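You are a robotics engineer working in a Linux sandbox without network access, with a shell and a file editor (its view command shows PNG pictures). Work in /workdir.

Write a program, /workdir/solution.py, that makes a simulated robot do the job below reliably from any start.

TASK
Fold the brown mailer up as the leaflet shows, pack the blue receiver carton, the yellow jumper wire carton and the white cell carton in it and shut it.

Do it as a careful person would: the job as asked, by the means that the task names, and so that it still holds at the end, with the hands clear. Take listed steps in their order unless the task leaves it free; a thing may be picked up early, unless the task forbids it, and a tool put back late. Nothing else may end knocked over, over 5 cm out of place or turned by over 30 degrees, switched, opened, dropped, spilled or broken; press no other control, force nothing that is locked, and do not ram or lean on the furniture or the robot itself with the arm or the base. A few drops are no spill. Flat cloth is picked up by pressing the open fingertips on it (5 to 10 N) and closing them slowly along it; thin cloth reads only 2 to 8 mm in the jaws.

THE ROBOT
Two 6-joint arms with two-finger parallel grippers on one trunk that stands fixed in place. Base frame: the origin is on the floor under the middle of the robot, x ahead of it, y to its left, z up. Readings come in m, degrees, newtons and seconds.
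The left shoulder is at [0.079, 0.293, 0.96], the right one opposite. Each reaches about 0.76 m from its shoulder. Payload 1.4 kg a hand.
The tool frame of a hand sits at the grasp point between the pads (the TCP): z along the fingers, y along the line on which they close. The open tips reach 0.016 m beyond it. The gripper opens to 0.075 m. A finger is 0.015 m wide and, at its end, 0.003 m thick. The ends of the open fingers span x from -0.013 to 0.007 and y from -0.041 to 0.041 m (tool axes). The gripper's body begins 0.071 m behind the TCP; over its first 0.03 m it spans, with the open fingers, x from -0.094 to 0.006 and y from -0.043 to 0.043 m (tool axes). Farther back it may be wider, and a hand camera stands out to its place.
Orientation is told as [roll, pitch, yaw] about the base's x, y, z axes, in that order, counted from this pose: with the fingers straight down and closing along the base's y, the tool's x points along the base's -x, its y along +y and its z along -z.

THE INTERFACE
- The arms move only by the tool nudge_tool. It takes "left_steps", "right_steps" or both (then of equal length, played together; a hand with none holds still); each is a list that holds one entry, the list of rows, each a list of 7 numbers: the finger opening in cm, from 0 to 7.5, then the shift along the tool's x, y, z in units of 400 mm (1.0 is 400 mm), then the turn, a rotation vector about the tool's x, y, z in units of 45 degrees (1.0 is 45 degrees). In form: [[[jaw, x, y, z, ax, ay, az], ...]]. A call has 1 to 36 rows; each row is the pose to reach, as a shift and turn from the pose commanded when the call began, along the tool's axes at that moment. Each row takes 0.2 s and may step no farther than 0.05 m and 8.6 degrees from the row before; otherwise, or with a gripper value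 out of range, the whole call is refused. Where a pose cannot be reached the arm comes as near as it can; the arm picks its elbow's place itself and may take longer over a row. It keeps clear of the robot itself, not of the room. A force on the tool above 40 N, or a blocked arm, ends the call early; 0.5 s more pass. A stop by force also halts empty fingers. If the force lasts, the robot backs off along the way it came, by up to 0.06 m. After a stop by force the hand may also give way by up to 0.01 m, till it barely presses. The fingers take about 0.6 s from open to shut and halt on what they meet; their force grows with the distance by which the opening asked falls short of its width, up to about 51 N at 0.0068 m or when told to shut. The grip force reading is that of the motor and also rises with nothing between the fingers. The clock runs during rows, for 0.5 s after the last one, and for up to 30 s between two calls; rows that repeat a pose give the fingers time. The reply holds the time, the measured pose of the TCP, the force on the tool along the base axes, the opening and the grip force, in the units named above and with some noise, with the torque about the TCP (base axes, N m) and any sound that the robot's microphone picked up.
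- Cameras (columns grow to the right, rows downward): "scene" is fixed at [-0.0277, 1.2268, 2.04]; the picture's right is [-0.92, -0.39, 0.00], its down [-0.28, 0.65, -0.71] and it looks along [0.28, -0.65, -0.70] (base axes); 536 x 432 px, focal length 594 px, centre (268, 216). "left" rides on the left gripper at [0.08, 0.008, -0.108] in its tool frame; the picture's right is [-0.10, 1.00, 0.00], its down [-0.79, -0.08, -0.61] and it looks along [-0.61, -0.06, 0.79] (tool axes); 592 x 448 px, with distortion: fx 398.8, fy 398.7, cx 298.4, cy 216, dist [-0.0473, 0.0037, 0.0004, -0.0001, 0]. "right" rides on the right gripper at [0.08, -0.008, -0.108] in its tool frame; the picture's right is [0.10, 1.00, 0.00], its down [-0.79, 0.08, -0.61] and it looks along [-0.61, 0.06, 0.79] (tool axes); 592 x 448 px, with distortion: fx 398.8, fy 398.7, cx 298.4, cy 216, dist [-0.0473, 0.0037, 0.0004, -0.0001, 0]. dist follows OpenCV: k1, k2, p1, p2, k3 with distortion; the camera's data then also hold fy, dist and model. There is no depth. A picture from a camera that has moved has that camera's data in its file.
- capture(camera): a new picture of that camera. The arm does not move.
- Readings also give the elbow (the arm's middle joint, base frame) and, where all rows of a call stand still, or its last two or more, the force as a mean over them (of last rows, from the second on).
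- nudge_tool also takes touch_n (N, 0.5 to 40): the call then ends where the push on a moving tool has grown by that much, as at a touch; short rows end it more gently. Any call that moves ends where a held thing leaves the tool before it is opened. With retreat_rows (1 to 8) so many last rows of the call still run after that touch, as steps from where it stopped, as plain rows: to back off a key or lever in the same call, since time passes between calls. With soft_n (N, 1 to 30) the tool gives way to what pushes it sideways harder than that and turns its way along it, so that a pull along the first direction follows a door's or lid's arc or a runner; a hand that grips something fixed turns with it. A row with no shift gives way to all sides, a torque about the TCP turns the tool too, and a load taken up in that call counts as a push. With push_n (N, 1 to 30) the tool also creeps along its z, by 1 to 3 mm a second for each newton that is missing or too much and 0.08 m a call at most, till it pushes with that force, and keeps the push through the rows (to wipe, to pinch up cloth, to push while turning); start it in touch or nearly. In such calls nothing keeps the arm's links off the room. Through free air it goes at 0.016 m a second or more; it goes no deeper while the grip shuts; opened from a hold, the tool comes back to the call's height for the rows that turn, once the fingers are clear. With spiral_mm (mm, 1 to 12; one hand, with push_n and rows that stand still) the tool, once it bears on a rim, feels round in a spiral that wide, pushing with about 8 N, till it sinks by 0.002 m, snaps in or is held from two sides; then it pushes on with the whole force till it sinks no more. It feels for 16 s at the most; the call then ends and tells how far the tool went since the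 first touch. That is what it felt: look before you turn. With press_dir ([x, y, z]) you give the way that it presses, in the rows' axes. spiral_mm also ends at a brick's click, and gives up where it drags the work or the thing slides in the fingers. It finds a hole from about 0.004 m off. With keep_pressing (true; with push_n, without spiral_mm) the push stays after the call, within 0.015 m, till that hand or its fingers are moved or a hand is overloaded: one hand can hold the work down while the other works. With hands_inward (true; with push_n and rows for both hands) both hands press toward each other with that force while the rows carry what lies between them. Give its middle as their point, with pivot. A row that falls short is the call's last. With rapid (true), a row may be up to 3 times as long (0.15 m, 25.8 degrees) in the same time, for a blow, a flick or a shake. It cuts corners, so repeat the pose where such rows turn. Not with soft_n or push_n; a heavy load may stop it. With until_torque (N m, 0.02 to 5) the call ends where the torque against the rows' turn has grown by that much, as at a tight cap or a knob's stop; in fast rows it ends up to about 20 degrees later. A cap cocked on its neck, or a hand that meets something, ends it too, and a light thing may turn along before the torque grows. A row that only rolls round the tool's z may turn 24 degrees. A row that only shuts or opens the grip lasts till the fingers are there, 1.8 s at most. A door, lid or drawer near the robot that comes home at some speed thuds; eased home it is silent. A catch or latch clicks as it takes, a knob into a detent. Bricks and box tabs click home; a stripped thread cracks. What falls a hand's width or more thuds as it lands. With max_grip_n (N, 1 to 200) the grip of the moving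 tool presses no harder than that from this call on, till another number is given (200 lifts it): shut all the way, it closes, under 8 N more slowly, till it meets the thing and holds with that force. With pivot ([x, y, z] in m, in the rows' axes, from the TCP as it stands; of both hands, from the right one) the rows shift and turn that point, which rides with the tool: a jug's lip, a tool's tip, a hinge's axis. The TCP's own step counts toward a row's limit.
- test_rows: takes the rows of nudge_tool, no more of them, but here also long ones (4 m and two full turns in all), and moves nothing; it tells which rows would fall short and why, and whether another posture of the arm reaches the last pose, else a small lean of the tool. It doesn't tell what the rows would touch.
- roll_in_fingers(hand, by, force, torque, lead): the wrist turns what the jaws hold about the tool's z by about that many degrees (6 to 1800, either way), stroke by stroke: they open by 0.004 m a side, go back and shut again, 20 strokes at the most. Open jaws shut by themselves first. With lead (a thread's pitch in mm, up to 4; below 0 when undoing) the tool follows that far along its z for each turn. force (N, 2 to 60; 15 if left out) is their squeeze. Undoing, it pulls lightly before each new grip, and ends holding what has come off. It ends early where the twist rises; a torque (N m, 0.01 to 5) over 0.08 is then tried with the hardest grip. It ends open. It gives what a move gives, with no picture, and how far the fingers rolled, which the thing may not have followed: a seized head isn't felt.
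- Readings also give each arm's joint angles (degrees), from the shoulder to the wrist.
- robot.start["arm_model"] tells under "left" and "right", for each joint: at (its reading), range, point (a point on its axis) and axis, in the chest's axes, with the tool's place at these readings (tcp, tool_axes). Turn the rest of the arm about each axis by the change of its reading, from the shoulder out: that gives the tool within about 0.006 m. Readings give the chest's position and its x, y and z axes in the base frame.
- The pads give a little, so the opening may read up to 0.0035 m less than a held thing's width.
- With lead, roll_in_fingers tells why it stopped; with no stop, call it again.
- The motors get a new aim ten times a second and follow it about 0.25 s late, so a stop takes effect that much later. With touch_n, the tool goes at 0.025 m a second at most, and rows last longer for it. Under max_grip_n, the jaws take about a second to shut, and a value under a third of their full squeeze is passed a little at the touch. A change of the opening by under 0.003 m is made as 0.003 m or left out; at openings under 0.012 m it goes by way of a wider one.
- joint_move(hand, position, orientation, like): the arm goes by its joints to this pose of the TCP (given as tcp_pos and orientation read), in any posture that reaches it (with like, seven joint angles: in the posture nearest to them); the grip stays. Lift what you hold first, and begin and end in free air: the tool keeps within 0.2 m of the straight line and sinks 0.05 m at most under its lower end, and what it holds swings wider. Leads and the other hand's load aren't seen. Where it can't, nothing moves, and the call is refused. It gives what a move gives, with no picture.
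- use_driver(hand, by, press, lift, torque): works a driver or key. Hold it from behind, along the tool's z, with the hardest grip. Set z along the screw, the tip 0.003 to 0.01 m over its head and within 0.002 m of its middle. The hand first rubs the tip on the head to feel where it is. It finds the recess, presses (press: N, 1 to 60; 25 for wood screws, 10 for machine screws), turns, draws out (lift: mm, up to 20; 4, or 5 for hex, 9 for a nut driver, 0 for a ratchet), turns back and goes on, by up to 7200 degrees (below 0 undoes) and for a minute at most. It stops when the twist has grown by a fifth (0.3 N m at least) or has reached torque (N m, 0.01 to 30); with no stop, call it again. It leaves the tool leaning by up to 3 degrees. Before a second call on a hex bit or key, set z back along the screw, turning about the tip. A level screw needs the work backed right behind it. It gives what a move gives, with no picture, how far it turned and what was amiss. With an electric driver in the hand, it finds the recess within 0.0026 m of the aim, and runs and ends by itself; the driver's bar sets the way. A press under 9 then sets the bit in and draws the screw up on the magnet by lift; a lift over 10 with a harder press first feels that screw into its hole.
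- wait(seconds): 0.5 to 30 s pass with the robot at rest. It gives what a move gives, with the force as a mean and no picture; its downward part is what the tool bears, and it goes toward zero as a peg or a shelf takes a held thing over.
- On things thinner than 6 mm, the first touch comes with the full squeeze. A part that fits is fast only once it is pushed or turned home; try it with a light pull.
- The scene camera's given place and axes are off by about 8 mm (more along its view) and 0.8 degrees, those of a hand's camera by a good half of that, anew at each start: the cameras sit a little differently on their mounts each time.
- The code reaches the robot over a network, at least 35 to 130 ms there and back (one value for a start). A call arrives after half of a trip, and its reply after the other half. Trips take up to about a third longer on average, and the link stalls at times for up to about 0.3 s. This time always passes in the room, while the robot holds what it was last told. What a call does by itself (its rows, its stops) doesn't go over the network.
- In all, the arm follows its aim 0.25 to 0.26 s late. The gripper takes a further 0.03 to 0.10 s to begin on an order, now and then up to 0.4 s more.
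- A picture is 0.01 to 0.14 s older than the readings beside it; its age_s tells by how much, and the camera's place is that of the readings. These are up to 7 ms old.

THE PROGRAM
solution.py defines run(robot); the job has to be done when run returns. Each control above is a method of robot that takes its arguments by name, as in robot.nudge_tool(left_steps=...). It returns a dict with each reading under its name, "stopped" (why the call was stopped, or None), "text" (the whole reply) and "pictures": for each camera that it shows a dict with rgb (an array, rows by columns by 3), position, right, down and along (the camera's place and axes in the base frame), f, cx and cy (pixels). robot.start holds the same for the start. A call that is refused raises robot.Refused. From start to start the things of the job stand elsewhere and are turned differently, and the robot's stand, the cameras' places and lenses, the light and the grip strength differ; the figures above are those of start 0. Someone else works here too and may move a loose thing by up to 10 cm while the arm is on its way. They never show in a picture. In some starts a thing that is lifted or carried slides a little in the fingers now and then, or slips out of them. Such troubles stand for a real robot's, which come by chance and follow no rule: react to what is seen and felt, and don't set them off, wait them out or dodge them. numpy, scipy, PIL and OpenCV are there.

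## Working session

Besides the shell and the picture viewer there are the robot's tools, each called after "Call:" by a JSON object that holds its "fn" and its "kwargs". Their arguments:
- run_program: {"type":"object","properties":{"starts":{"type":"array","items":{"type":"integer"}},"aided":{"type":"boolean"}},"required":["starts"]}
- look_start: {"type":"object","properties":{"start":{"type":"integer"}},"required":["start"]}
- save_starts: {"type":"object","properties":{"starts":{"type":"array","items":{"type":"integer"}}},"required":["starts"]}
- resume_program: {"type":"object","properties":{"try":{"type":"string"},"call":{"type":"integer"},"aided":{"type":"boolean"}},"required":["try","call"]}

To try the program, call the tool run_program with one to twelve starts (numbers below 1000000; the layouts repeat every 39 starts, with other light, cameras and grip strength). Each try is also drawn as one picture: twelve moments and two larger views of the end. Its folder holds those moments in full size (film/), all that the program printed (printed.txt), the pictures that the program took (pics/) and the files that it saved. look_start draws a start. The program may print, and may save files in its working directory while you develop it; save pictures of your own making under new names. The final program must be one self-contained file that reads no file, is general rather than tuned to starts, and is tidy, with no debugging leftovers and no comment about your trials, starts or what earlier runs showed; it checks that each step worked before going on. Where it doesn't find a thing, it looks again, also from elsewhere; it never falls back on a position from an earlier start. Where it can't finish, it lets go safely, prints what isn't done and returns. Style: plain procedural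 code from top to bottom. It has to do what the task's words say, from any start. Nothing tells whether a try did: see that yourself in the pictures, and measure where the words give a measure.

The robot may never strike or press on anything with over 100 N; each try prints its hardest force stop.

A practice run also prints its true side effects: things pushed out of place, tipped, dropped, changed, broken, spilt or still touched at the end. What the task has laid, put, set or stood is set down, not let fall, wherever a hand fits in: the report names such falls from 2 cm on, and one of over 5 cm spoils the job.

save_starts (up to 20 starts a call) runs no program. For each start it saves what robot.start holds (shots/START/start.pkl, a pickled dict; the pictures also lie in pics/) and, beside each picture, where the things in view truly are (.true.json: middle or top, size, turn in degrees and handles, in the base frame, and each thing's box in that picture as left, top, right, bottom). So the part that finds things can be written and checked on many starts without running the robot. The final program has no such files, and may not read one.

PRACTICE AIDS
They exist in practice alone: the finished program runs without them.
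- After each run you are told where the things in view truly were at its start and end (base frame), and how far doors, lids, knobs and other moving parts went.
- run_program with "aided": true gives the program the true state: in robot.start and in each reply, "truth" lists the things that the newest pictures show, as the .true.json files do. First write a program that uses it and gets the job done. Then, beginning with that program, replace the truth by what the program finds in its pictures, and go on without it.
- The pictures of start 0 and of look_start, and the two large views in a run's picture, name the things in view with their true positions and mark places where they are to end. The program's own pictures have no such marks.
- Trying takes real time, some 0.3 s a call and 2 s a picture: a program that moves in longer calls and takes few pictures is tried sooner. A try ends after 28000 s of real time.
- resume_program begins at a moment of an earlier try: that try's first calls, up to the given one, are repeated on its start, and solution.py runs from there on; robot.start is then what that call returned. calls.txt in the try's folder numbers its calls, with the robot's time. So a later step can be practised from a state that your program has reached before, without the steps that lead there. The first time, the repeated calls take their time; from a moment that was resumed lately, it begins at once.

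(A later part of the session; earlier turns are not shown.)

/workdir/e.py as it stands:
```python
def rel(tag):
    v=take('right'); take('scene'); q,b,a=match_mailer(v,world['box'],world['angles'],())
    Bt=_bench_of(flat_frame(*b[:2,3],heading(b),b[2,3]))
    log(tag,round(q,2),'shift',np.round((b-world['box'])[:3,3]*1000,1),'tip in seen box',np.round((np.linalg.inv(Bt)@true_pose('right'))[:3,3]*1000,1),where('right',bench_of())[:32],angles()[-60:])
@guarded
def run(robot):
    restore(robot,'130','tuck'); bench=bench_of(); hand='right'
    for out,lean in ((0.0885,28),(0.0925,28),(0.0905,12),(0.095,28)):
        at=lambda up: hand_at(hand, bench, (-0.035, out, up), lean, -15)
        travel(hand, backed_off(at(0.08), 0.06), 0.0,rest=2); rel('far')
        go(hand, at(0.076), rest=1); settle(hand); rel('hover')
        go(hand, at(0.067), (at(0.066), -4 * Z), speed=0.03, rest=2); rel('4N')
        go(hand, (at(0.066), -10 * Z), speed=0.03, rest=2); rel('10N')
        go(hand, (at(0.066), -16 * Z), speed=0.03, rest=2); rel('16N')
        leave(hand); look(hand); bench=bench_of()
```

```bash
cd /workdir && cat src/h_main.py && cat src/b_xcarton.py && cat dev.py && cat e_lid.py
```

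```text
# ------------------------------------------------------------------ the job

def choose_place():
    """Keeps the work within the stretch of table on which the things lie."""
    outline = outline_at(world["box"])
    corners = np.vstack([footprint(name, pose) for name, pose in world["cartons"].items()])
    world["near"] = min(walls_outline()[:, 0].min(), corners[:, 0].min())
    world["far"] = max(outline[:, 0].max(), corners[:, 0].max(), 0.62)
    world["right"] = min(-0.15, min(pose[1, 3] for pose in world["cartons"].values()))
    world["place"] = np.array([np.clip(world["far"] - 0.235, 0.4, 0.43), 0.13])


def find_things():
    find_mailer()
    find_cartons(*CARTONS)
    choose_place()


def lay_out_blank():
    """Brings the blank to the work place and refines the calibration there."""
    for _ in range(3):
        place_blank()
        if calibrate_again():
            return
        stand_by(*HANDS)
        look("right")


def raise_walls():
    stand_by(*HANDS)
    work("left", raise_back_wall, ("back",), 70)
    checkpoint("back")
    work("right", raise_front_wall, ("front", "back"), 72)


def fold_lid_flaps():
    stand_by("left")
    look("left")
    for hand in ("right", "left"):
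        work(hand, fold_wing, ("wing" + SIGN[hand], "lid"), 83)
    checkpoint("wings")
    work("right", crease_tuck, ("tuck", "lid"), 35)


def clear_hands():
    for hand in HANDS:
        travel_round(hand, park_pose(hand), 0.075)


def give_up():
    """Lets go of the mailer, puts a carton in the hand back where it lay and takes the hands away."""
    if "place" not in world:
        return
    with suppress(Exception):
        recover()
        if in_hand():
            travel_round("right", shifted(world["taken_at"], 0.09 * Z))
            pose = shifted(world["taken_at"], touch_down(world["taken_at"], 2.5) * Z)
            go("right", pose, jaw=CARTONS[world["carrying"]][1] + 0.015, rest=3)
            world["carrying"] = None
            go("right", shifted(pose, 0.09 * Z))
        clear_hands()


JOB = (("find the mailer and the cartons", find_things),
       ("slide the blank to the work place", lay_out_blank),
       ("raise the back and front walls", raise_walls),
       ("fold the right side", lambda: fold_side("right")),
       ("fold the left side", lambda: fold_side("left")),
       ("pack the cartons", pack),
       ("fold the lid's wings and tuck", fold_lid_flaps),
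       ("shut the lid", lambda: work("left", shut_lid, ("lid", "tuck"), 90)),
       ("park the hands", clear_hands))


def insist(stage):
    """Does a stage of the job; where a move is hindered, it clears the hands and goes on from what is done."""
    for _ in range(2):
        with suppress(Hindered):
            return stage()
        log("INSIST")
        if "place" in world:
            recover()
    return stage()


def run(robot):
    set_up(robot)
    for number, (_, stage) in enumerate(JOB):
        try:
            insist(stage)
        except Exception as trouble:
            give_up()
            print(f"Stopped: {trouble}. Not done: " + "; ".join(name for name, _ in JOB[number:]) + ".")
            return
    print("The mailer is folded, packed and shut.")
# ----------------------------------------------------- finding the cartons
# A carton's frame stands on the table under its middle, with x along its length.

CARTONS = {"blue": (0.062, 0.042, 0.017), "yellow": (0.070, 0.038, 0.016), "white": (0.050, 0.036, 0.018)}


def carton_planes(view, name):
    """An image that steps up by 1 or more into a carton of this colour, and one that is 1 on what such a top shows."""
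    red, green, blue = log_colours(view, 0.8)
    if name == "white":
        grey, tint = (red + green + blue) / 3, np.abs(cv2.blur(red - blue, (3, 3)))
        printed = cv2.blur(np.float32(cv2.morphologyEx(grey, cv2.MORPH_BLACKHAT, np.ones((9, 9))) > 0.15), (7, 7))
        return (grey - 2 * np.maximum(tint - 0.2, 0)) / 0.1, np.where(tint < 0.45, np.clip(printed * 10, 0.25, 2), -2.0)
    colour = blue - red if name == "blue" else np.minimum(red, green) - blue
    return colour / 0.3, np.where(colour > 0.7, 2.0, 0.0)


def match_carton(view, name, floor, middle, reach, cell, angles):
    """The best place for a carton on a floor round about a point, and the share of its outline that the picture shows."""
    length, width, height = CARTONS[name]
    half, count = np.round(np.array([width, length]) / 2 / cell).astype(int), round(reach / cell)
    near, far = max(1, round(0.0015 / cell)), round(0.004 / cell)
    margin = half.max() + far
    steps = cell * np.arange(-count - margin, count + margin + 1)
    plane, marks = carton_planes(view, name)
    best = (0.0, None)
    for angle in angles:
        pose = flat_frame(*middle, angle, floor)
        eye = place(np.linalg.inv(pose), view["pose"][:3, 3])
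        top, foot = (top_view(view, plane, steps, steps, z, pose) for z in (height, height * (name == "white")))
        score = 0
        for axis in (0, 1):
            for side in (1, -1):
                def falls(image):
                    fall = np.roll(image, side * near, axis) - np.maximum(*(np.roll(image, -side * k, axis) for k in (near, far)))
                    return np.nan_to_num(fall / (0.5 + np.abs(fall)))

                facing = np.expand_dims(side * (eye[1 - axis] - steps) > 0, 1 - axis)
                strip = (2 * half[1] + 1, 1) if axis == 0 else (1, 2 * half[0] + 1)
                score = score + np.roll(cv2.blur(np.where(facing, falls(foot), falls(top)), strip), -side * half[axis], axis) / 4
        inside = cv2.blur(np.nan_to_num(top_view(view, marks, steps, steps, height, pose)), tuple(2 * half[::-1] - 1))
        score = (score * np.clip(inside / 0.4, 0, 1))[margin:-margin, margin:-margin]
        _, value, _, (i, j) = cv2.minMaxLoc(score)
        if value > best[0]:
            best = value, pose @ frame(origin=(steps[margin + i], steps[margin + j], 0))
    return best


def spot_carton(view, name, middle, reach, floors=(TABLE,), least=0.55, swivel=90):
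    """A carton's pose from a picture, turned by at most swivel, on whichever of some floors its size fits best; or None."""
    def closer(floor):
        eye = view["pose"][:3, 3]
        spot = eye + (rough[:3, 3] - eye) * (floor - eye[2]) / (rough[2, 3] - eye[2])
        return match_carton(view, name, floor, spot[:2], 0.005, 0.0005, heading(rough) + np.radians(np.arange(-5, 6)))

    score, rough = match_carton(view, name, np.median(floors), middle, reach, 0.002, np.radians(np.arange(-swivel, swivel, 6)))
    if score < 0.6 * least:
        return None
    score, pose = max(map(closer, floors), key=lambda match: match[0])
    log("  carton", name, round(score, 2))
    return pose if score > least else None
# ---- development helpers (not part of the final program)
import pickle,os,sys,time as _time,traceback
np.set_printoptions(precision=4,suppress=True,linewidth=200)
_LOG=open('log.txt','a')
def log(*a): print(*a,file=_LOG,flush=True)
class Proxy:
    def __init__(s,robot,n=0): s.r=robot;s.n=n;s.start=robot.start;s.Refused=robot.Refused;s.truth={}
    def __getattr__(s,name):
        f=getattr(s.r,name)
        def call(**k):
            s.n+=1; r=f(**k)
            for t in r.get('truth') or []: s.truth[t['name']]=dict(t,n=s.n)
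            x=[l for l in r['text'].split('\n') if not l.startswith(('stops so far','time_s','left_','right_','chest','taken','left joints allow','right joints allow'))]
            if (x or r.get('stopped')) and name!='test_rows': log('  !',s.n,r.get('stopped') or '',' / '.join(x)[:300])
            return r
        return call
def checkpoint(name):
    n=world['robot'].n
    pickle.dump((n,dict({k:v for k,v in world.items() if k!='robot'},_truth=world['robot'].truth),arms),open(f'ck_{name}.pkl','wb')); log('CK',name,n)
def restore(robot,run,name):
    import glob
    runs=run if isinstance(run,(list,tuple)) else [run]
    cands=[pickle.load(open(f,'rb')) for r in runs for f in glob.glob(f'/workdir/runs/{r if isinstance(r,str) else "%03d"%r}*/ck_{name}.pkl') if os.path.dirname(f)!=os.getcwd()]
    def far(c): return abs(c[1]['reply']['time_s']-robot.start['time_s'])*0.01+sum(np.abs(np.array(c[1]['reply'][h+'_joint angles'])-robot.start[h+'_joint angles']).sum() for h in HANDS)
    n,w,a=min(cands,key=far); log('restored',n,round(far((n,w,a)),2))
    world.update(w);arms.update(a);world['robot']=Proxy(robot,n);world['robot'].truth=world.pop('_truth',{});[world.setdefault(k,v) for k,v in dict(carrying=None,holder=None,creased=[],rolled=[],floor=0.0,done=[]).items()]
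    world['packed']=world['packed'] or {}
    for v in arms.values(): v['force']=np.r_[v['force'],np.zeros(6-len(v['force']))]
_SN=[0]
def snap(tag,*cams):
    out=[]
    for c in cams or ('scene',):
        v=take(c);_SN[0]+=1;out.append(v)
        cv2.imwrite(f's{_SN[0]:03d}_{tag}_{c[0]}.png',v['rgb'][:,:,::-1])
    log(tag,angles()); return out
def angles():
    T=world['robot'].truth; n=world['robot'].n
    s=' '.join(''.join(w[0] for w in k.split()[2:])+('d' if k.endswith('lid') else '')+('g' if k.endswith('wing') else '')+'=%.0f'%t['now'] for k,t in sorted(T.items()) if 'now' in t and t['n']>n-4 and abs(t['now'])>0.6)
    m=T.get('brown mailer')
    return s+(f" | {m['centre']} {m['yaw']} t{m['tilt']}" if m else '')
def where(hand,B=None):
    p=true_pose(hand); g=arms[hand]['goal']
    if B is not None: p=np.linalg.inv(B)@p; g=np.linalg.inv(B)@g
    return f"{hand[0]} at {np.round(p[:3,3]*1000,1)} goal {np.round(g[:3,3]*1000,1)} dq {np.round(np.degrees(inverse(hand,arms[hand]['sent'],arms[hand]['q'])[0]-read_joints(hand)),1)} F {world['reply'][hand+'_contact_force']}"
def test(paths):
    to_tcp=frame(origin=-TIP);steps={}
    for hand,poses in paths.items():
        back=np.linalg.inv(arms[hand]['sent']@to_tcp);rows=[]
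        for pose in poses:
            q=inverse(hand,pose,arms[hand]['q'])[0]; step=back@forward(hand,q-arms[hand]['offset'])@to_tcp
            rows.append(np.r_[100*arms[hand]['jaw'],step[:3,3]/0.4,turn_of(step[:3,:3])/np.radians(45)].tolist())
        steps[hand+'_steps']=[rows]
    return world['robot'].test_rows(**steps)['text']
def low(hand,pose,jaw): return (place(pose,grippts(hand,jaw))[:,2].min()-TABLE)*1000
_move=move
def move(paths,speed=0.15,jaw=None,rest=0,**o):
    for hand,poses in paths.items():
        j=jaw.get(hand) if isinstance(jaw,dict) else jaw; j=arms[hand]['jaw'] if j is None else j
        for k,p in enumerate(poses):
            p=p[0] if isinstance(p,tuple) else p
            z=low(hand,p,max(j,arms[hand]['jaw']) if k==0 else j)
            if z<-2.5: log(f'  ?? {hand} stop {k} is {z:.0f} mm under the table')
    _move(paths,speed,jaw,rest,**o)
    c=clearance(read_joints('left')+arms['left']['offset'],arms['left']['jaw'],read_joints('right')+arms['right']['offset'],arms['right']['jaw'])
    d=clearance(*[v for h in HANDS for v in (inverse(h,arms[h]['sent'],arms[h]['q'])[0],arms[h]['jaw'])])
    if c[0]<0.015 or d[0]<0.025: log(f'  ?? arms {c[0]*1000:.0f} mm apart {c[1]} {c[2]}; commanded {d[0]*1000:.0f} {d[1]} {d[2]}')
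def mark(tag,hand=None,cams=None):
    if hand: log('   ',where(hand,bench_of()))
    snap(tag,*(cams or ('scene',)))
def raw_box():
    T=world['robot'].truth; m=T['brown mailer']; yaw=np.radians(m['yaw']); P=[(0,0)];Q=[m['centre'][:2]]
    for k,p in (('front wall',(0,-0.054)),('back wall',(0,0.054)),('left outer wall',(-0.0909,0)),('right outer wall',(0.0909,0))):
        t=T.get('brown mailer '+k)
        if t and t['n']==m['n']: P.append(p);Q.append(t['pivot'][:2])
    P=np.array(P);Q=np.array(Q)
    f=least_squares(lambda v:np.r_[((P@turn(Z*v[2])[:2,:2].T+v[:2])-Q).ravel()/0.0003,(v[2]-yaw)/0.005],np.r_[Q[0],yaw]).x
    return flat_frame(*f)
def true_box(): return world['corr']@raw_box()
NAMES={'front':'front wall','back':'back wall','lid':'lid','tuck':'tuck flap'}
for _s,_w in (('+','right'),('-','left')):
    NAMES.update({'front ear'+_s:_w+' front ear','back ear'+_s:_w+' back ear','wing'+_s:_w+' lid wing','outer'+_s:_w+' outer wall','top'+_s:_w+' wall top','inner'+_s:_w+' inner wall'})
def true_angles():
    T=world['robot'].truth; return {k:T['brown mailer '+v]['now'] for k,v in NAMES.items() if 'brown mailer '+v in T}
def keep(tag,views,**more):
    _SN[0]+=1; n=world['robot'].n
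    for v in views: cv2.imwrite(f"s{_SN[0]:03d}_{tag}_{v['name'][0]}.png",v['rgb'][:,:,::-1])
    pickle.dump(dict(tag=tag,views=views,world={k:v for k,v in world.items() if k not in('robot','views','reply')},arms=arms,box=true_box() if AIDED() else None,angles=true_angles(),
        cartons={c:true_carton(c) for c in CARTONS if AIDED() and any(k.startswith(c) for k in world['robot'].truth)},truth=world['robot'].truth,n=n,**more),open(f'k{_SN[0]:03d}.pkl','wb'))
AIDED=lambda: 'corr' in world and bool(world['robot'].truth)
_take=take; LAST={}
def take(name):
    LAST[name]=_take(name); return LAST[name]
_locate=locate
def locate(hand,names):
    prior=dict(box=world['box'],angles=dict(world['angles'])); ok=_locate(hand,names); now=dict(box=world['box'],angles=world['angles'])
    for v in LAST.values(): v.pop('planes',None)
    world.update(prior); keep('look',[LAST[hand],LAST['scene']],names=names,est=now); world.update(now)
    T=true_angles() if AIDED() else {}; s=''
    if AIDED(): s=f"err {np.round((world['box']-true_box())[:2,3]*1000,1)} {np.degrees(wrap(heading(world['box'])-heading(true_box()))):.1f}"
    log('look',hand[0],'' if ok else 'NOT FOUND',' '.join(f"{n}={angle_of(n):.0f}/{T.get(n,np.nan):.0f}" for n in names),s,'moved',np.round((world['box']-prior['box'])[:2,3]*1000))
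    return ok
_spot=spot_carton
def spot_carton(view,name,middle,reach,floors=(TABLE,),least=0.55,swivel=90):
    p=_spot(view,name,middle,reach,floors,least,swivel)
    if not view.get('kept'): view['kept']=1; keep('carton',[view],name=name)
    if p is not None:
        s=''
        if AIDED() and any(k.startswith(name) for k in world['robot'].truth): T=true_carton(name); s=f"err {np.round((p-T)[:2,3]*1000,1)} {(np.degrees(heading(p)-heading(T))+90)%180-90:.1f}"
        log('carton',name,np.round(p[:3,3],3),s)
    return p
STAGES=['found','placed','front','right','left','packed','tuck','shut','parked']
for _s,(_w,_f) in zip(STAGES,JOB): globals()['stage_'+_s]=_f
def stages(robot,run=None,after=None,last='parked'):
    if run: restore(robot,run,after)
    else: set_up(Proxy(robot))
    try:
        for s in STAGES[STAGES.index(after)+1 if after else 0:STAGES.index(last)+1]:
            insist(globals()["stage_"+s]); checkpoint(s)
    except Exception: log(traceback.format_exc()[-900:]); snap('fail','scene','left','right')
def guarded(f):
    def run(robot):
        try: f(robot)
        except Exception: log(traceback.format_exc()[-600:]); snap('fail','scene','left','right')
    return run
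TRACE=[0]
def trace(hand,force,lag):
    if not TRACE[0]: return
    take('scene'); take(hand); a=true_angles(); B=np.linalg.inv(bench_of()); log(' '.join(f'{k}={a[k]:.0f}' for k in TRACE[0]),f'    f={force:.1f} lag={lag*1000:.1f}',np.round((B@true_pose(hand))[:3,3]*1000),np.round((B@arms[hand]['goal'])[:3,3]*1000))
def true_carton(name):
    t=[v for k,v in world['robot'].truth.items() if k.startswith(name)][0]
    return world['corr']@flat_frame(*t['centre'][:2],np.radians(t['yaw']+90))
def cartons():
    if not AIDED(): return [log('   ',n,'est',np.round(p[:2,3]*1000),round(np.degrees(heading(p)))) for n,p in world['packed'].items()]
    B=np.linalg.inv(_bench_of(true_box()))
    for n in world['packed']:
        t=[v for k,v in world['robot'].truth.items() if k.startswith(n)][0]; c=B@true_carton(n)
        log('   ',n,np.round(c[:2,3]*1000),round(np.degrees(heading(c))),t['centre'][2],t['tilt'],'est',np.round(world['packed'][n][:2,3]*1000),round(np.degrees(heading(world['packed'][n]))),'age',world['robot'].n-t['n'])
def fine(tag):
     a=true_angles(); log(tag,' '.join(f'{k}={v:.1f}' for k,v in a.items() if abs(v)>3 and k[:3] in ('top','inn','bac') and 'ear' not in k),'w',[world['reply'][h+'_grip_width'] for h in HANDS],'clicks',world['clicks'])
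def found_box():
    if 'brown mailer' not in world['robot'].truth: return
    world['corr']=world['box']@np.linalg.inv(raw_box()); log('absolute',np.round((world['box']-raw_box())[:2,3]*1000,1),round(np.degrees(heading(world['corr'])),2))
def resume(robot,run,last='parked'):
    import glob
    def far(f):
        c=pickle.load(open(f,'rb')); return abs(c[1]['reply']['time_s']-robot.start['time_s'])*0.01+sum(np.abs(np.array(c[1]['reply'][h+'_joint angles'])-robot.start[h+'_joint angles']).sum() for h in HANDS)
    fs=[f for s in STAGES for f in glob.glob(f'/workdir/runs/{run}*/ck_{s}.pkl') if os.path.dirname(f)!=os.getcwd()]
    stages(robot,run,os.path.basename(min(fs,key=far))[3:-4],last)
def restore_k(robot,run,k):
    import glob
    d=pickle.load(open(glob.glob(f'/workdir/runs/{run}*/k{k:03d}.pkl')[0],'rb')); world.update(d['world']); arms.update(d['arms'])
    world.update(robot=Proxy(robot,d['n']),reply=robot.start,views=[]); world.setdefault('done',[]); world.setdefault('creased',[]); world['robot'].truth=d['truth']; log('restored',d['n']); return d
def watch(*hands):
    global send
    _s=send
    def send(aims,**k):
        try: _s(aims,**k)
        finally:
            for h in hands:
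                if h in aims: log(world['robot'].n,where(h),np.degrees(read_joints(h)+arms[h]['offset']-arms[h]['q']).round(1),world['reply'][h+'_ft_torque'])

def _bench_of(box):
    return box @ frame(turn(-Z * np.round(heading(box) / (np.pi / 2)) * np.pi / 2))
def trace(hand,force,lag):
        take('scene'); take('left'); A=true_angles(); B=np.linalg.inv(_bench_of(true_box())); p=B@true_pose(hand); j=world['reply']['left_grip_width']
        tips=sorted(place(p,[(0.005,j/2,0),(0.005,-j/2,0)]).tolist())
        log('   lid %.0f tuck %.0f fw %.0f'%(A['lid'],A['tuck'],A['front']),'near',np.round(np.array(tips[0])[[0,2]]*1000),'far',np.round(np.array(tips[1])[[0,2]]*1000),'f %.1f lag %.1f'%(force,lag*1000))
_tuck_in=tuck_in
def tuck_in(hand,bench,*a):
    global ERR
    e,ERR=ERR,(0,0,0)
    _tuck_in(hand,shifted(bench,np.array(e)/1000),*a)
@guarded
def run(robot):
    restore(robot,RUN,'tuck'); stage_shut()
```

```bash
cd /workdir && ls runs/130_start410 runs/130_start410/pics | head -80; tail -40 runs/130_start410/printed.txt; ls runs/129_start406 | head -20
```

```text
runs/130_start410:
calls.txt
ck_astride+.pkl
ck_astride-.pkl
ck_back.pkl
ck_ears+.pkl
ck_ears-.pkl
ck_found.pkl
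ck_front.pkl
ck_left.pkl
ck_lifted+.pkl
ck_lifted-.pkl
ck_placed.pkl
ck_right.pkl
film
film.png
k001.pkl
k002.pkl
k003.pkl
k004.pkl
k005.pkl
k006.pkl
k007.pkl
k008.pkl
k009.pkl
k012.pkl
k015.pkl
k016.pkl
k017.pkl
k019.pkl
k021.pkl
k023.pkl
k025.pkl
k028.pkl
k029.pkl
k031.pkl
k033.pkl
k035.pkl
k038.pkl
k039.pkl
k040.pkl
k041.pkl
k042.pkl
k043.pkl
k044.pkl
k045.pkl
k046.pkl
k047.pkl
k048.pkl
k049.pkl
k050.pkl
k052.pkl
k053.pkl
k054.pkl
k055.pkl
k056.pkl
k057.pkl
k058.pkl
k059.pkl
k060.pkl
k061.pkl
k062.pkl
k064.pkl
k065.pkl
k066.pkl
k067.pkl
log.txt
pics
printed.txt
s001_carton_r.png
s002_carton_r.png
s003_carton_r.png
s004_carton_r.png
s005_carton_r.png
s006_carton_r.png
s007_carton_r.png
s008_look_r.png
s008_look_s.png
s009_look_r.png
s009_look_s.png
calls.txt
film
film.png
pics
printed.txt
solution.py
```

```bash
cd /workdir && tail -60 runs/130_start410/log.txt; cat src/a_core.py
```

```text
look l   err [-0.1 -0.8] -0.2 moved [-3. -2.]
drag blue [ 0.5215 -0.1275  0.7589] [ 0.4359 -0.1286  0.7581]
  carton blue 0.86
carton blue [ 0.517 -0.127  0.734] err [-0.6 -4. ] -0.5
touch -3.3
  carton blue 0.81
carton blue [ 0.433 -0.131  0.74 ] err [-6.7 -5. ] 0.5
drag white [ 0.7111 -0.0309  0.758 ] [ 0.5094 -0.147   0.758 ]
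  carton white 0.92
carton white [ 0.718 -0.024  0.738] err [ 2.  -3.9] 0.5
touch -0.4
  carton white 0.92
carton white [ 0.515 -0.146  0.74 ] err [-6.6 -8.3] -0.5
  fit 0.99
look l   err [ 2.6 -1.6] -0.0 moved [ 1. -3.]
  fit 0.98
look r   err [-1.9 -0.5] 0.3 moved [-5.  1.]
  carton yellow 0.77
carton yellow [0.417 0.099 0.743] err [-1.1 -3.3] 1.5
    yellow [-0. 33.] -1 0.751 0 est [ 1. 30.] 0 age 0
plan []
  carton white 0.9
carton white [ 0.521 -0.14   0.734] err [-0.3 -2. ] 0.5
  ?? right stop 0 is -3 mm under the table
touch -2.9
picked white 0.0355
touch 2.1
    r at [  5.7 -31.4  12.1] goal [  8. -30.  10.] dq [-0.4  2.5  1.7 -1.6 -1.3 -0.8] F [-1.6, 0.7, 7.1]
down bw=90 fw=89 liw=91 low=90 lwt=88 rbe=90 rfe=90 riw=92 rlwg=-1 row=90 rwt=87 | [0.414, 0.067, 0.741] -91.0 t0
  fit 0.97
look r   err [-2.  -0.4] 0.2 moved [-0.  0.]
  carton yellow 0.76
carton yellow [0.417 0.099 0.743] err [-1.2 -3.2] 0.5
  carton white 0.96
carton white [0.419 0.037 0.743] err [-1.7 -3.2] 0.5
    yellow [-0. 33.] -1 0.751 0 est [ 1. 30.] -1 age 0
    white [  2. -29.] 1 0.752 0 est [  2. -31.] 1 age 0
  fit 0.97
look r   err [-1.9 -0.8] 0.2 moved [0. 1.]
  carton yellow 0.78
carton yellow [0.417 0.12  0.743] err [-1.2 -1.7] -0.5
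  carton white 0.96
carton white [0.42  0.025 0.743] err [-1.2 -3.1] 0.5
    yellow [-1. 51.] 4 0.751 0 est [ 0. 50.] 3 age 0
    white [  2. -42.] -1 0.752 0 est [  3. -45.] -1 age 0
plan []
Traceback (most recent call last):
  File "solution.py", line 2506, in stages
    insist(globals()["stage_"+s]); checkpoint(s)
    ~~~~~~^^^^^^^^^^^^^^^^^^^^^^^
  File "solution.py", line 2297, in insist
    return stage()
  File "solution.py", line 2057, in pack
    fetch(left)
    ~~~~~^^^^^^
  File "solution.py", line 1995, in fetch
    raise Unfinished(f"there is no place at which the {names[0]} carton can be picked up")
<run_path>.Unfinished: there is no place at which the blue carton can be picked up

fail bw=90 fw=90 lwt=88 rbe=90 rfe=90 riw=92 rlwg=-1 row=90 rwt=87 | [0.414, 0.068, 0.741] -91.0 t0
import re
from contextlib import suppress
from functools import lru_cache
from itertools import permutations

import numpy as np
import cv2
from scipy.ndimage import map_coordinates
from scipy.optimize import least_squares
from scipy.spatial import ConvexHull
from scipy.spatial.distance import cdist
from scipy.spatial.transform import Rotation

HANDS = ("left", "right")
SIDE = {"left": -1, "right": 1}
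TABLE = 0.740
BOARD = 0.003
TIP = np.array([0.0, 0.0, 0.016])
DOWN = np.diag([-1.0, 1.0, -1.0])
JOINTS = [0, 1, 3, 4, 5, 6]
STIFFNESS = np.array([80.0, 80.0, 80.0, 10.0, 10.0, 10.0])
FRICTION = np.radians([0.44, 1.47, 1.08, 1.28, 1.07, 1.02])
SAG = np.radians([0.0, -0.18, -0.18, 0.0, 0.0, 0.0])
X, Y, Z = np.eye(3)
GRIPPER_BODY = np.array([(x, y, z) for x in (-0.094, 0.008) for y in (-0.045, 0.045) for z in (-0.075, -0.107)])
GRIPPER_CAMERA = np.array([(x, y, z) for x in (0.072, 0.104) for y in (-0.022, 0.022) for z in (-0.12, -0.152)])

world = {}
arms = {}


class Unfinished(Exception):
    """A step that could not be done."""


class Hindered(Exception):
    """A move that ended before its goal."""


# ---------------------------------------------------------------- geometry

def turn(vector):
    """The rotation matrix of a rotation vector."""
    return cv2.Rodrigues(np.asarray(vector, float))[0]


def spin(axis, degrees):
    return turn(np.asarray(axis, float) * np.radians(degrees))


def turn_of(matrix):
    return Rotation.from_matrix(matrix).as_rotvec()


def unit(vector):
    vector = np.asarray(vector, float)
    return vector / np.linalg.norm(vector, axis=-1, keepdims=True)


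def frame(axes=np.eye(3), origin=(0, 0, 0)):
    result = np.eye(4)
    result[:3, :3] = axes
    result[:3, 3] = origin
    return result


def place(pose, points):
    return np.asarray(points, float) @ pose[:3, :3].T + pose[:3, 3]


def flat_frame(x, y, angle, z=TABLE):
    return frame(turn(Z * angle), (x, y, z))


def heading(pose):
    return np.arctan2(pose[1, 0], pose[0, 0])


def wrap(angle):
    return (angle + np.pi) % (2 * np.pi) - np.pi


def blend(a, b, share):
    step = turn_of(b[:3, :3] @ a[:3, :3].T)
    return frame(turn(step * share) @ a[:3, :3], a[:3, 3] + share * (b[:3, 3] - a[:3, 3]))


def gap(a, b):
    """Distance in m and angle in degrees between two poses."""
    return (np.linalg.norm(a[:3, 3] - b[:3, 3]),
            np.degrees(np.linalg.norm(turn_of(a[:3, :3] @ b[:3, :3].T))))


def shifted(pose, step):
    return frame(pose[:3, :3], pose[:3, 3] + step)


# -------------------------------------------------------------- kinematics

def chain(hand, q):
    """A point and the direction of each joint's axis, and the pose of the fingertips, at the joint angles q."""
    arm = arms[hand]
    axes, origin = np.eye(3), arm["shift"]
    points, lines = np.empty((6, 3)), np.empty((6, 3))
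    for i in range(6):
        point, line = arm["point"][i], arm["axis"][i]
        points[i], lines[i] = axes @ point + origin, axes @ line
        axes = axes @ turn(line * (q[i] - arm["at"][i]))
        origin = points[i] - axes @ point
    return points, lines, frame(axes, origin) @ arm["home"]


def forward(hand, q):
    return chain(hand, q)[2]


def jacobian_at(hand, q):
    points, lines, pose = chain(hand, q)
    return np.vstack([np.cross(lines, pose[:3, 3] - points).T, lines.T])


def inverse(hand, pose, q):
    """Joint angles near q for a pose of the fingertips, and by how much they miss it."""
    low, high = arms[hand]["range"].T
    weight = np.array([1, 1, 1, 0.1, 0.1, 0.1])
    q = np.array(q, float)
    for _ in range(40):
        now = forward(hand, q)
        error = weight * np.r_[pose[:3, 3] - now[:3, 3], turn_of(pose[:3, :3] @ now[:3, :3].T)]
        if np.linalg.norm(error) < 1e-5:
            break
        jacobian = jacobian_at(hand, q) * weight[:, None]
        slope = jacobian.T @ error
        jacobian[:, ((q <= low) & (slope < 0)) | ((q >= high) & (slope > 0))] = 0
        step = jacobian.T @ np.linalg.solve(jacobian @ jacobian.T + 1e-5 * np.eye(6), error)
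        if np.abs(step).max() < 1e-6:
            break
        q = np.clip(q + step * min(1, 0.3 / np.abs(step).max()), low, high)
    return q, np.linalg.norm(error)


def read_pose(hand):
    reply = world["reply"]
    axes = Rotation.from_euler("xyz", reply[hand + "_orientation"], degrees=True).as_matrix() @ DOWN
    return frame(axes, reply[hand + "_tcp_pos"] + axes @ TIP + arms[hand]["shift"])


def read_joints(hand):
    q = np.radians(np.array(world["reply"][hand + "_joint angles"])[JOINTS])
    return inverse(hand, read_pose(hand), q)[0]


def true_pose(hand):
    """Where the fingertips are, by the readings and the calibration."""
    return forward(hand, read_joints(hand) + arms[hand]["offset"])


def set_up(robot):
    world.update(robot=robot, reply=robot.start, clicks=0, carrying=None, holder=None, creased=[], rolled=[],
                 cartons={}, packed={}, floor=0.0, angles={}, views=[], blanks=[], done=[])
    chest = np.array([0.0, 0.0, round(robot.start["chest position"][2], 3)])
    for hand in HANDS:
        model = robot.start["arm_model"][hand]
        axes = Rotation.from_matrix(np.array(model["tool_axes"]).T).as_matrix()
        arms[hand] = arm = {
            "at": np.radians(np.array(model["at"])[JOINTS]),
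            "range": np.radians(np.array(model["range"])[JOINTS]),
            "point": np.array(model["point"])[JOINTS] + chest,
            "axis": unit(np.array(model["axis"])[JOINTS]),
            "home": frame(axes, model["tcp"] + chest + axes @ TIP),
            "offset": np.zeros(6),
            "shift": np.zeros(3),
            "lead": np.zeros(6),
            "force": np.zeros(6),
            "jaw": 0.075,
            "mount": camera_mount(hand),
        }
        arm["q"] = read_joints(hand)
        arm["goal"] = arm["sent"] = forward(hand, arm["q"])


def camera_mount(hand):
    """The nominal pose of a hand's camera in the frame of the fingertips."""
    side = SIDE[hand]
    right, along = unit([0.1 * side, 1.0, 0.0]), unit([-0.6094, 0.0609 * side, 0.7905])
    axes = Rotation.from_matrix(np.array([right, np.cross(along, right), along]).T).as_matrix()
    return frame(axes, np.array([0.08, -0.008 * side, -0.108]) - TIP)


# ------------------------------------------------------------------ motion

def ask(control, **arguments):
    """Calls one of the robot's controls and counts the clicks that were heard."""
    reply = getattr(world["robot"], control)(**arguments)
    world["clicks"] += reply["text"].count("click")
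    return reply


def play(aims, **options):
    """One call of rows (commanded pose, opening) for each moving hand; tells what cut it short, if anything."""
    to_tcp, steps = frame(origin=-TIP), {}
    for hand, rows in aims.items():
        back = np.linalg.inv(arms[hand]["sent"] @ to_tcp)
        steps[hand + "_steps"] = [[]]
        for pose, jaw in rows[:36]:
            step = back @ pose @ to_tcp
            row = np.r_[100 * jaw, step[:3, 3] / 0.4, turn_of(step[:3, :3]) / np.radians(45)]
            steps[hand + "_steps"][0].append(row.tolist())
            arms[hand]["sent"], arms[hand]["jaw"] = pose, jaw
    reply = world["reply"] = ask("nudge_tool", **steps, **options)
    return reply["stopped"] or ("a pose was out of reach" if "out of reach" in reply["text"] else "")


def send(aims, **options):
    """Plays any number of rows. A stop also unloads the resting hand, which then gets its command again."""
    while any(aims.values()):
        aims, played = within_steps(aims), 36
        trouble = play(aims, **options)
        if trouble:
            resting = {hand: [(arms[hand]["sent"], arms[hand]["jaw"])] for hand in HANDS if hand not in aims}
            for _ in range(3):
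                if all([adopt_pose(hand) for hand in HANDS]):
                    break
            if resting and play(within_steps(resting)) or "left the tool" not in trouble or world["carrying"]:
                for hand in aims:
                    synchronise(hand)
                raise Hindered(trouble)
            played = max(1, int((re.findall(r"row (\d+)", trouble) or [1])[0]) - 1)
        aims = {hand: rows[played:] for hand, rows in aims.items()}


def adopt_pose(hand):
    """Makes the pose that the arm is commanded to known, by a joint move to where it stands; tells whether that ran through."""
    pose = arms[hand]["sent"] = forward(hand, read_joints(hand))
    angles = Rotation.from_matrix(pose[:3, :3] @ DOWN).as_euler("xyz", degrees=True)
    position = place(pose, -TIP) - arms[hand]["shift"]
    try:
        world["reply"] = ask("joint_move", hand=hand, position=position.tolist(), orientation=angles.tolist(),
                             like=world["reply"][hand + "_joint angles"])
    except world["robot"].Refused:
        log("REFUSED joint move", hand)
        return True
    return not world["reply"]["stopped"]


def synchronise(hand):
    """Gives up the arm's goal for the pose in which it stands."""
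    arm = arms[hand]
    arm.update(q=read_joints(hand) + arm["offset"], lead=np.zeros(6), force=np.zeros(6))
    arm["goal"] = forward(hand, arm["q"])
    adopt_pose(hand)


def command(hand):
    """The pose to ask for, so that the soft joints come to rest at their goal and bear the wanted force."""
    arm = arms[hand]
    low, high = arm["range"].T
    strain = jacobian_at(hand, arm["q"]).T @ arm["force"] / STIFFNESS
    q = arm["q"] - arm["offset"] + arm["lead"] + SAG + strain
    return forward(hand, np.clip(q, low + 0.002, high - 0.002))


def plan(hand, stops, speed, jaw):
    """Rows through poses or (pose, force or wrench) pairs, with a lead on each joint that makes up for its friction."""
    arm = arms[hand]
    rows = []
    for stop in stops:
        pose, force = stop if isinstance(stop, tuple) else (stop, np.zeros(3))
        force = np.r_[force, np.zeros(6 - len(force))]
        begin, before = arm["goal"], arm["force"]
        distance, angle = gap(begin, pose)
        count = int(np.ceil(max(1, distance / (0.2 * speed) - 0.01, angle / 5.5, np.linalg.norm(force - before) / 3)))
        for share in np.arange(1, count + 1) / count:
            q = inverse(hand, blend(begin, pose, share), arm["q"])[0]
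            limit = np.maximum(FRICTION, np.abs(arm["lead"]))
            arm["lead"] = np.clip(arm["lead"] + 8 * (q - arm["q"]), -limit, limit)
            if np.abs(q - arm["q"]).max() > 1e-3:
                arm["lead"] = np.clip(arm["lead"], -FRICTION, FRICTION)
            arm["q"], arm["force"] = q, before + share * (force - before)
            rows.append((command(hand), jaw))
        arm["goal"] = pose
    return rows


def within_steps(aims):
    """Splits rows, for all hands alike, wherever one would step too far."""
    result = {hand: [] for hand in aims}
    last = {hand: arms[hand]["sent"] for hand in aims}
    for row in zip(*aims.values()):
        now = dict(zip(aims, row))
        parts = max(int(np.ceil((np.array(gap(last[hand], now[hand][0])) / (0.045, 8.0)).max())) for hand in aims)
        parts = max(parts, 1)
        for hand, (pose, jaw) in now.items():
            result[hand] += [(blend(last[hand], pose, (k + 1) / parts), jaw) for k in range(parts)]
            last[hand] = pose
    return result


def move(paths, speed=0.15, jaw=None, rest=0, **options):
    """Takes the fingertips of one hand or both through lists of poses."""
    aims = {}
    for hand, poses in paths.items():
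        opening = jaw.get(hand) if isinstance(jaw, dict) else jaw
        rows = plan(hand, poses, speed, arms[hand]["jaw"] if opening is None else opening)
        aims[hand] = rows
    count = max(len(rows) for rows in aims.values()) + rest
    send({hand: rows + rows[-1:] * (count - len(rows)) for hand, rows in aims.items()}, **options)


def go(hand, *poses, speed=0.2, jaw=None, rest=0):
    move({hand: list(poses)}, speed, jaw, rest)


def settle(hand):
    """Corrects what friction has left of a move through free air."""
    arm = arms[hand]
    for _ in range(4):
        if gap(true_pose(hand), forward(hand, arm["q"]))[0] < 0.0012:
            return
        error = arm["q"] - arm["offset"] - read_joints(hand)
        held = (arm["lead"] + error) * np.sign(error)
        fresh = np.sign(error) * np.maximum(held, 0.85 * FRICTION)
        arm["lead"] = np.where(np.abs(error) > np.radians(0.1), fresh, arm["lead"] * 0.8)
        send({hand: [(command(hand), arm["jaw"])] * 3})


def tool(position, yaw=0.0, pitch=0.0, roll=0.0):
    """A pose of the fingertips: straight down, then rolled, pitched and turned."""
    return frame(spin(Z, yaw) @ spin(Y, pitch) @ spin(X, roll) @ DOWN, position)


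def bearing(hand, point):
    base = arms[hand]["point"][0]
    return np.degrees(np.arctan2(point[1] - base[1], point[0] - base[0]))


def solve(hand, pose, margin=3.0):
    """Joint angles for a pose that keep clear of the joints' limits, or None."""
    low, high = arms[hand]["range"].T
    for twist in (0.0, 1.5, -1.5):
        q, miss = inverse(hand, pose, np.array([np.radians(bearing(hand, pose[:3, 3])), 0.6, 1.6, 0.9, 1.57, twist]))
        if miss < 1e-4 and np.minimum(q - low, high - q).min() > np.radians(margin):
            return q
    return None


def fits(hand, pose, margin=8.0):
    """Whether the arm reaches a pose with room to spare and the gripper stays clear of the robot's own shelf."""
    corners = place(pose, np.vstack([GRIPPER_BODY, GRIPPER_CAMERA]))
    clear = (corners[:, 0] > 0.18) | (corners[:, 2] > 0.9) & (corners[:, 0] > 0.13)
    return bool(clear.all()) and solve(hand, pose, margin) is not None


def can_press(hand, pose):
    """Whether a pose fits, with the elbow bent enough to bear a load."""
    return fits(hand, pose) and solve(hand, pose)[2] > np.radians(42)


def joint_path(hand, begin, pose):
    """Poses from the joint angles begin to a pose, each joint turning evenly, no lower than the straight line."""
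    end = solve(hand, pose, 0.5)
    if end is None:
        raise Hindered("a pose was out of reach")
    shares = np.linspace(0, 1, 2 + int(np.abs(end - begin).max() / 0.1))[1:]
    poses = [forward(hand, begin + (end - begin) * share) for share in shares]
    for stop, share in zip(poses, shares):
        stop[2, 3] = max(stop[2, 3], forward(hand, begin)[2, 3] * (1 - share) + pose[2, 3] * share)
    return poses


def follow(hand, path, speed, jaw, rest):
    """A move through free air. Where the arm ends far from its goal, it gets its command anew."""
    go(hand, *path, speed=speed, jaw=jaw, rest=rest)
    arm = arms[hand]
    if np.abs(read_joints(hand) + arm["offset"] - arm["q"]).max() > np.radians(2.5):
        log("ASTRAY", hand, np.degrees(read_joints(hand) + arm["offset"] - arm["q"]).round(1))
        row = arm["sent"], arm["jaw"]
        adopt_pose(hand)
        send({hand: [row] * 3})


def travel(hand, pose, jaw=None, rest=0):
    follow(hand, joint_path(hand, arms[hand]["q"], pose), 0.25, jaw, rest)
```

```bash
cd /workdir && cat build.py; cat final.py; grep -n "def room_for" -A25 src/*.py; grep -n "def travel_round" -A40 src/*.py; ls *.py
```

```text
import sys,glob
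def lib(): return '\n\n'.join(open(f).read() for f in sorted(glob.glob('/workdir/src/*.py')))
if __name__=='__main__':
    files=sys.argv[1:] or ['shape.py','dev.py','e.py']
    open('/workdir/solution.py','w').write(lib()+''.join('\n\n'+open('/workdir/'+f).read() for f in files))
import re,build
s=build.lib()
s=re.sub(r'^ *(log|mark|fine|checkpoint|trace|cartons|found_box)\(.*\n','',s,flags=re.M)
open('/workdir/solution.py','w').write(s)
src/d_fold.py:34:def room_for(pose, jaw):
src/d_fold.py-35-    """How far the hand's hull in this pose stays from the mailer."""
src/d_fold.py-36-    corners = hand_corners(jaw)
src/d_fold.py-37-    points = place(pose, (corners[:, None] * 2 + corners).reshape(-1, 3) / 3)
src/d_fold.py-38-    poses, rooms = panel_poses(world["box"], world["angles"]), []
src/d_fold.py-39-    for name, (_, _, _, outline) in PANELS.items():
src/d_fold.py-40-        local = place(np.linalg.inv(poses[name]), points)
src/d_fold.py-41-        rooms.append(np.linalg.norm(local - np.clip(local, (*outline.min(0), 0), (*outline.max(0), BOARD)), axis=1).min())
src/d_fold.py-42-    return min(rooms)
src/d_fold.py-43-
src/d_fold.py-44-
src/d_fold.py-45-def travel_round(hand, pose, jaw=None, rest=0):
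src/d_fold.py-46-    """Takes a hand to a pose, by a detour where the mailer stands in its way."""
src/d_fold.py-47-    @lru_cache(None)
src/d_fold.py-48-    def leg(first, last):
src/d_fold.py-49-        q = arms[hand]["q"] if first is None else solve(hand, stops[first], 0.5)
src/d_fold.py-50-        path = joint_path(hand, q, pose if last is None else stops[last])
src/d_fold.py-51-        return min(room_for(step, opening) for step in path), path
src/d_fold.py-52-
src/d_fold.py-53-    begin, opening = arms[hand]["goal"], arms[hand]["jaw"] if jaw is None else jaw
src/d_fold.py-54-    x, y = world["box"][:2, 3]
src/d_fold.py-55-    side = np.clip(y - SIDE[hand] * 0.23, -0.2, 0.4)
src/d_fold.py-56-    stops = [tool((x + ahead, side, TABLE + 0.13), 10 * SIDE[hand], pitch) for ahead, pitch in ((-0.07, -15), (0.13, -30))]
src/d_fold.py-57-    stops += [frame(end[:3, :3], (end[0, 3] - back, across, max(end[2, 3], TABLE + height))) for end in (begin, pose)
src/d_fold.py-58-              for back, across, height in ((0.035, side, 0.11), (0.035, end[1, 3], 0.11), (0, end[1, 3], 0.27))]
src/d_fold.py-59-    stops = [stop for stop in stops if fits(hand, stop, 1)]
src/d_fold.py:45:def travel_round(hand, pose, jaw=None, rest=0):
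src/d_fold.py-46-    """Takes a hand to a pose, by a detour where the mailer stands in its way."""
src/d_fold.py-47-    @lru_cache(None)
src/d_fold.py-48-    def leg(first, last):
src/d_fold.py-49-        q = arms[hand]["q"] if first is None else solve(hand, stops[first], 0.5)
src/d_fold.py-50-        path = joint_path(hand, q, pose if last is None else stops[last])
src/d_fold.py-51-        return min(room_for(step, opening) for step in path), path
src/d_fold.py-52-
src/d_fold.py-53-    begin, opening = arms[hand]["goal"], arms[hand]["jaw"] if jaw is None else jaw
src/d_fold.py-54-    x, y = world["box"][:2, 3]
src/d_fold.py-55-    side = np.clip(y - SIDE[hand] * 0.23, -0.2, 0.4)
src/d_fold.py-56-    stops = [tool((x + ahead, side, TABLE + 0.13), 10 * SIDE[hand], pitch) for ahead, pitch in ((-0.07, -15), (0.13, -30))]
src/d_fold.py-57-    stops += [frame(end[:3, :3], (end[0, 3] - back, across, max(end[2, 3], TABLE + height))) for end in (begin, pose)
src/d_fold.py-58-              for back, across, height in ((0.035, side, 0.11), (0.035, end[1, 3], 0.11), (0, end[1, 3], 0.27))]
src/d_fold.py-59-    stops = [stop for stop in stops if fits(hand, stop, 1)]
src/d_fold.py-60-    enough, ways = min(0.025, room_for(pose, 0.075) - 0.004, room_for(begin, opening) - 0.004), []
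src/d_fold.py-61-    for order in (order for count in range(3) for order in permutations(range(len(stops)), count)):
src/d_fold.py-62-        rooms, paths = zip(*map(leg, (None, *order), (*order, None)))
src/d_fold.py-63-        ways.append((min(rooms), sum(paths, [])))
src/d_fold.py-64-        if min(rooms) > enough:
src/d_fold.py-65-            break
src/d_fold.py-66-    log("TIGHT way", hand, len(ways), round(max(way[0] for way in ways), 3)) if max(way[0] for way in ways) < 0.012 else 0
src/d_fold.py-67-    follow(hand, max(ways, key=lambda way: way[0])[1], 0.22, jaw, rest)
src/d_fold.py-68-
src/d_fold.py-69-
src/d_fold.py-70-def stand_by(*hands):
src/d_fold.py-71-    """Takes hands to their sides of the mailer, from where their cameras see it."""
src/d_fold.py-72-    for hand in hands:
src/d_fold.py-73-        pose = hand_at(hand, flat_frame(*world["place"], 0), (-0.08, 0.2, 0.19), 12, -17, -45)
src/d_fold.py-74-        if gap(arms[hand]["goal"], pose)[0] > 1e-4:
src/d_fold.py-75-            travel_round(hand, pose, None if hand == "right" and world["carrying"] else 0.075, rest=2)
src/d_fold.py-76-
src/d_fold.py-77-
src/d_fold.py-78-def withdraw():
src/d_fold.py-79-    """Takes both hands off the work, the way their fingers point."""
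src/d_fold.py-80-    for hand in HANDS:
src/d_fold.py-81-        synchronise(hand)
src/d_fold.py-82-        pose, width = arms[hand]["goal"], world["reply"][hand + "_grip_width"]
src/d_fold.py-83-        if pose[2, 3] < TABLE + 0.17 or room_for(pose, width) < 0.03:
src/d_fold.py-84-            with suppress(Hindered):
src/d_fold.py-85-                if not (hand == "right" and world["carrying"]):
build.py
cal1.py
cal2.py
cal3.py
cal4.py
cal5.py
cal6.py
crop.py
dev.py
dry.py
e.py
e_drop.py
e_lid.py
ed.py
final.py
final_v1.py
fit0.py
fit1.py
fitcol.py
fitcol2.py
geo.py
gview.py
kin.py
lib0.py
lint.py
mont.py
mot.py
o1.py
o10.py
o11.py
o12.py
o13.py
o14.py
o15.py
o16.py
o17.py
o18.py
o2.py
o3.py
o30.py
o31.py
o32.py
o33.py
o34.py
o35.py
o36.py
o37.py
o38.py
o4.py
o40.py
o41.py
o42.py
o43.py
o5.py
o6.py
o7.py
o8.py
o9.py
off.py
roll.py
shape.py
solution.py
summ.py
t1.py
t2.py
tops.py
truth.py
vis.py
vis0.py
```

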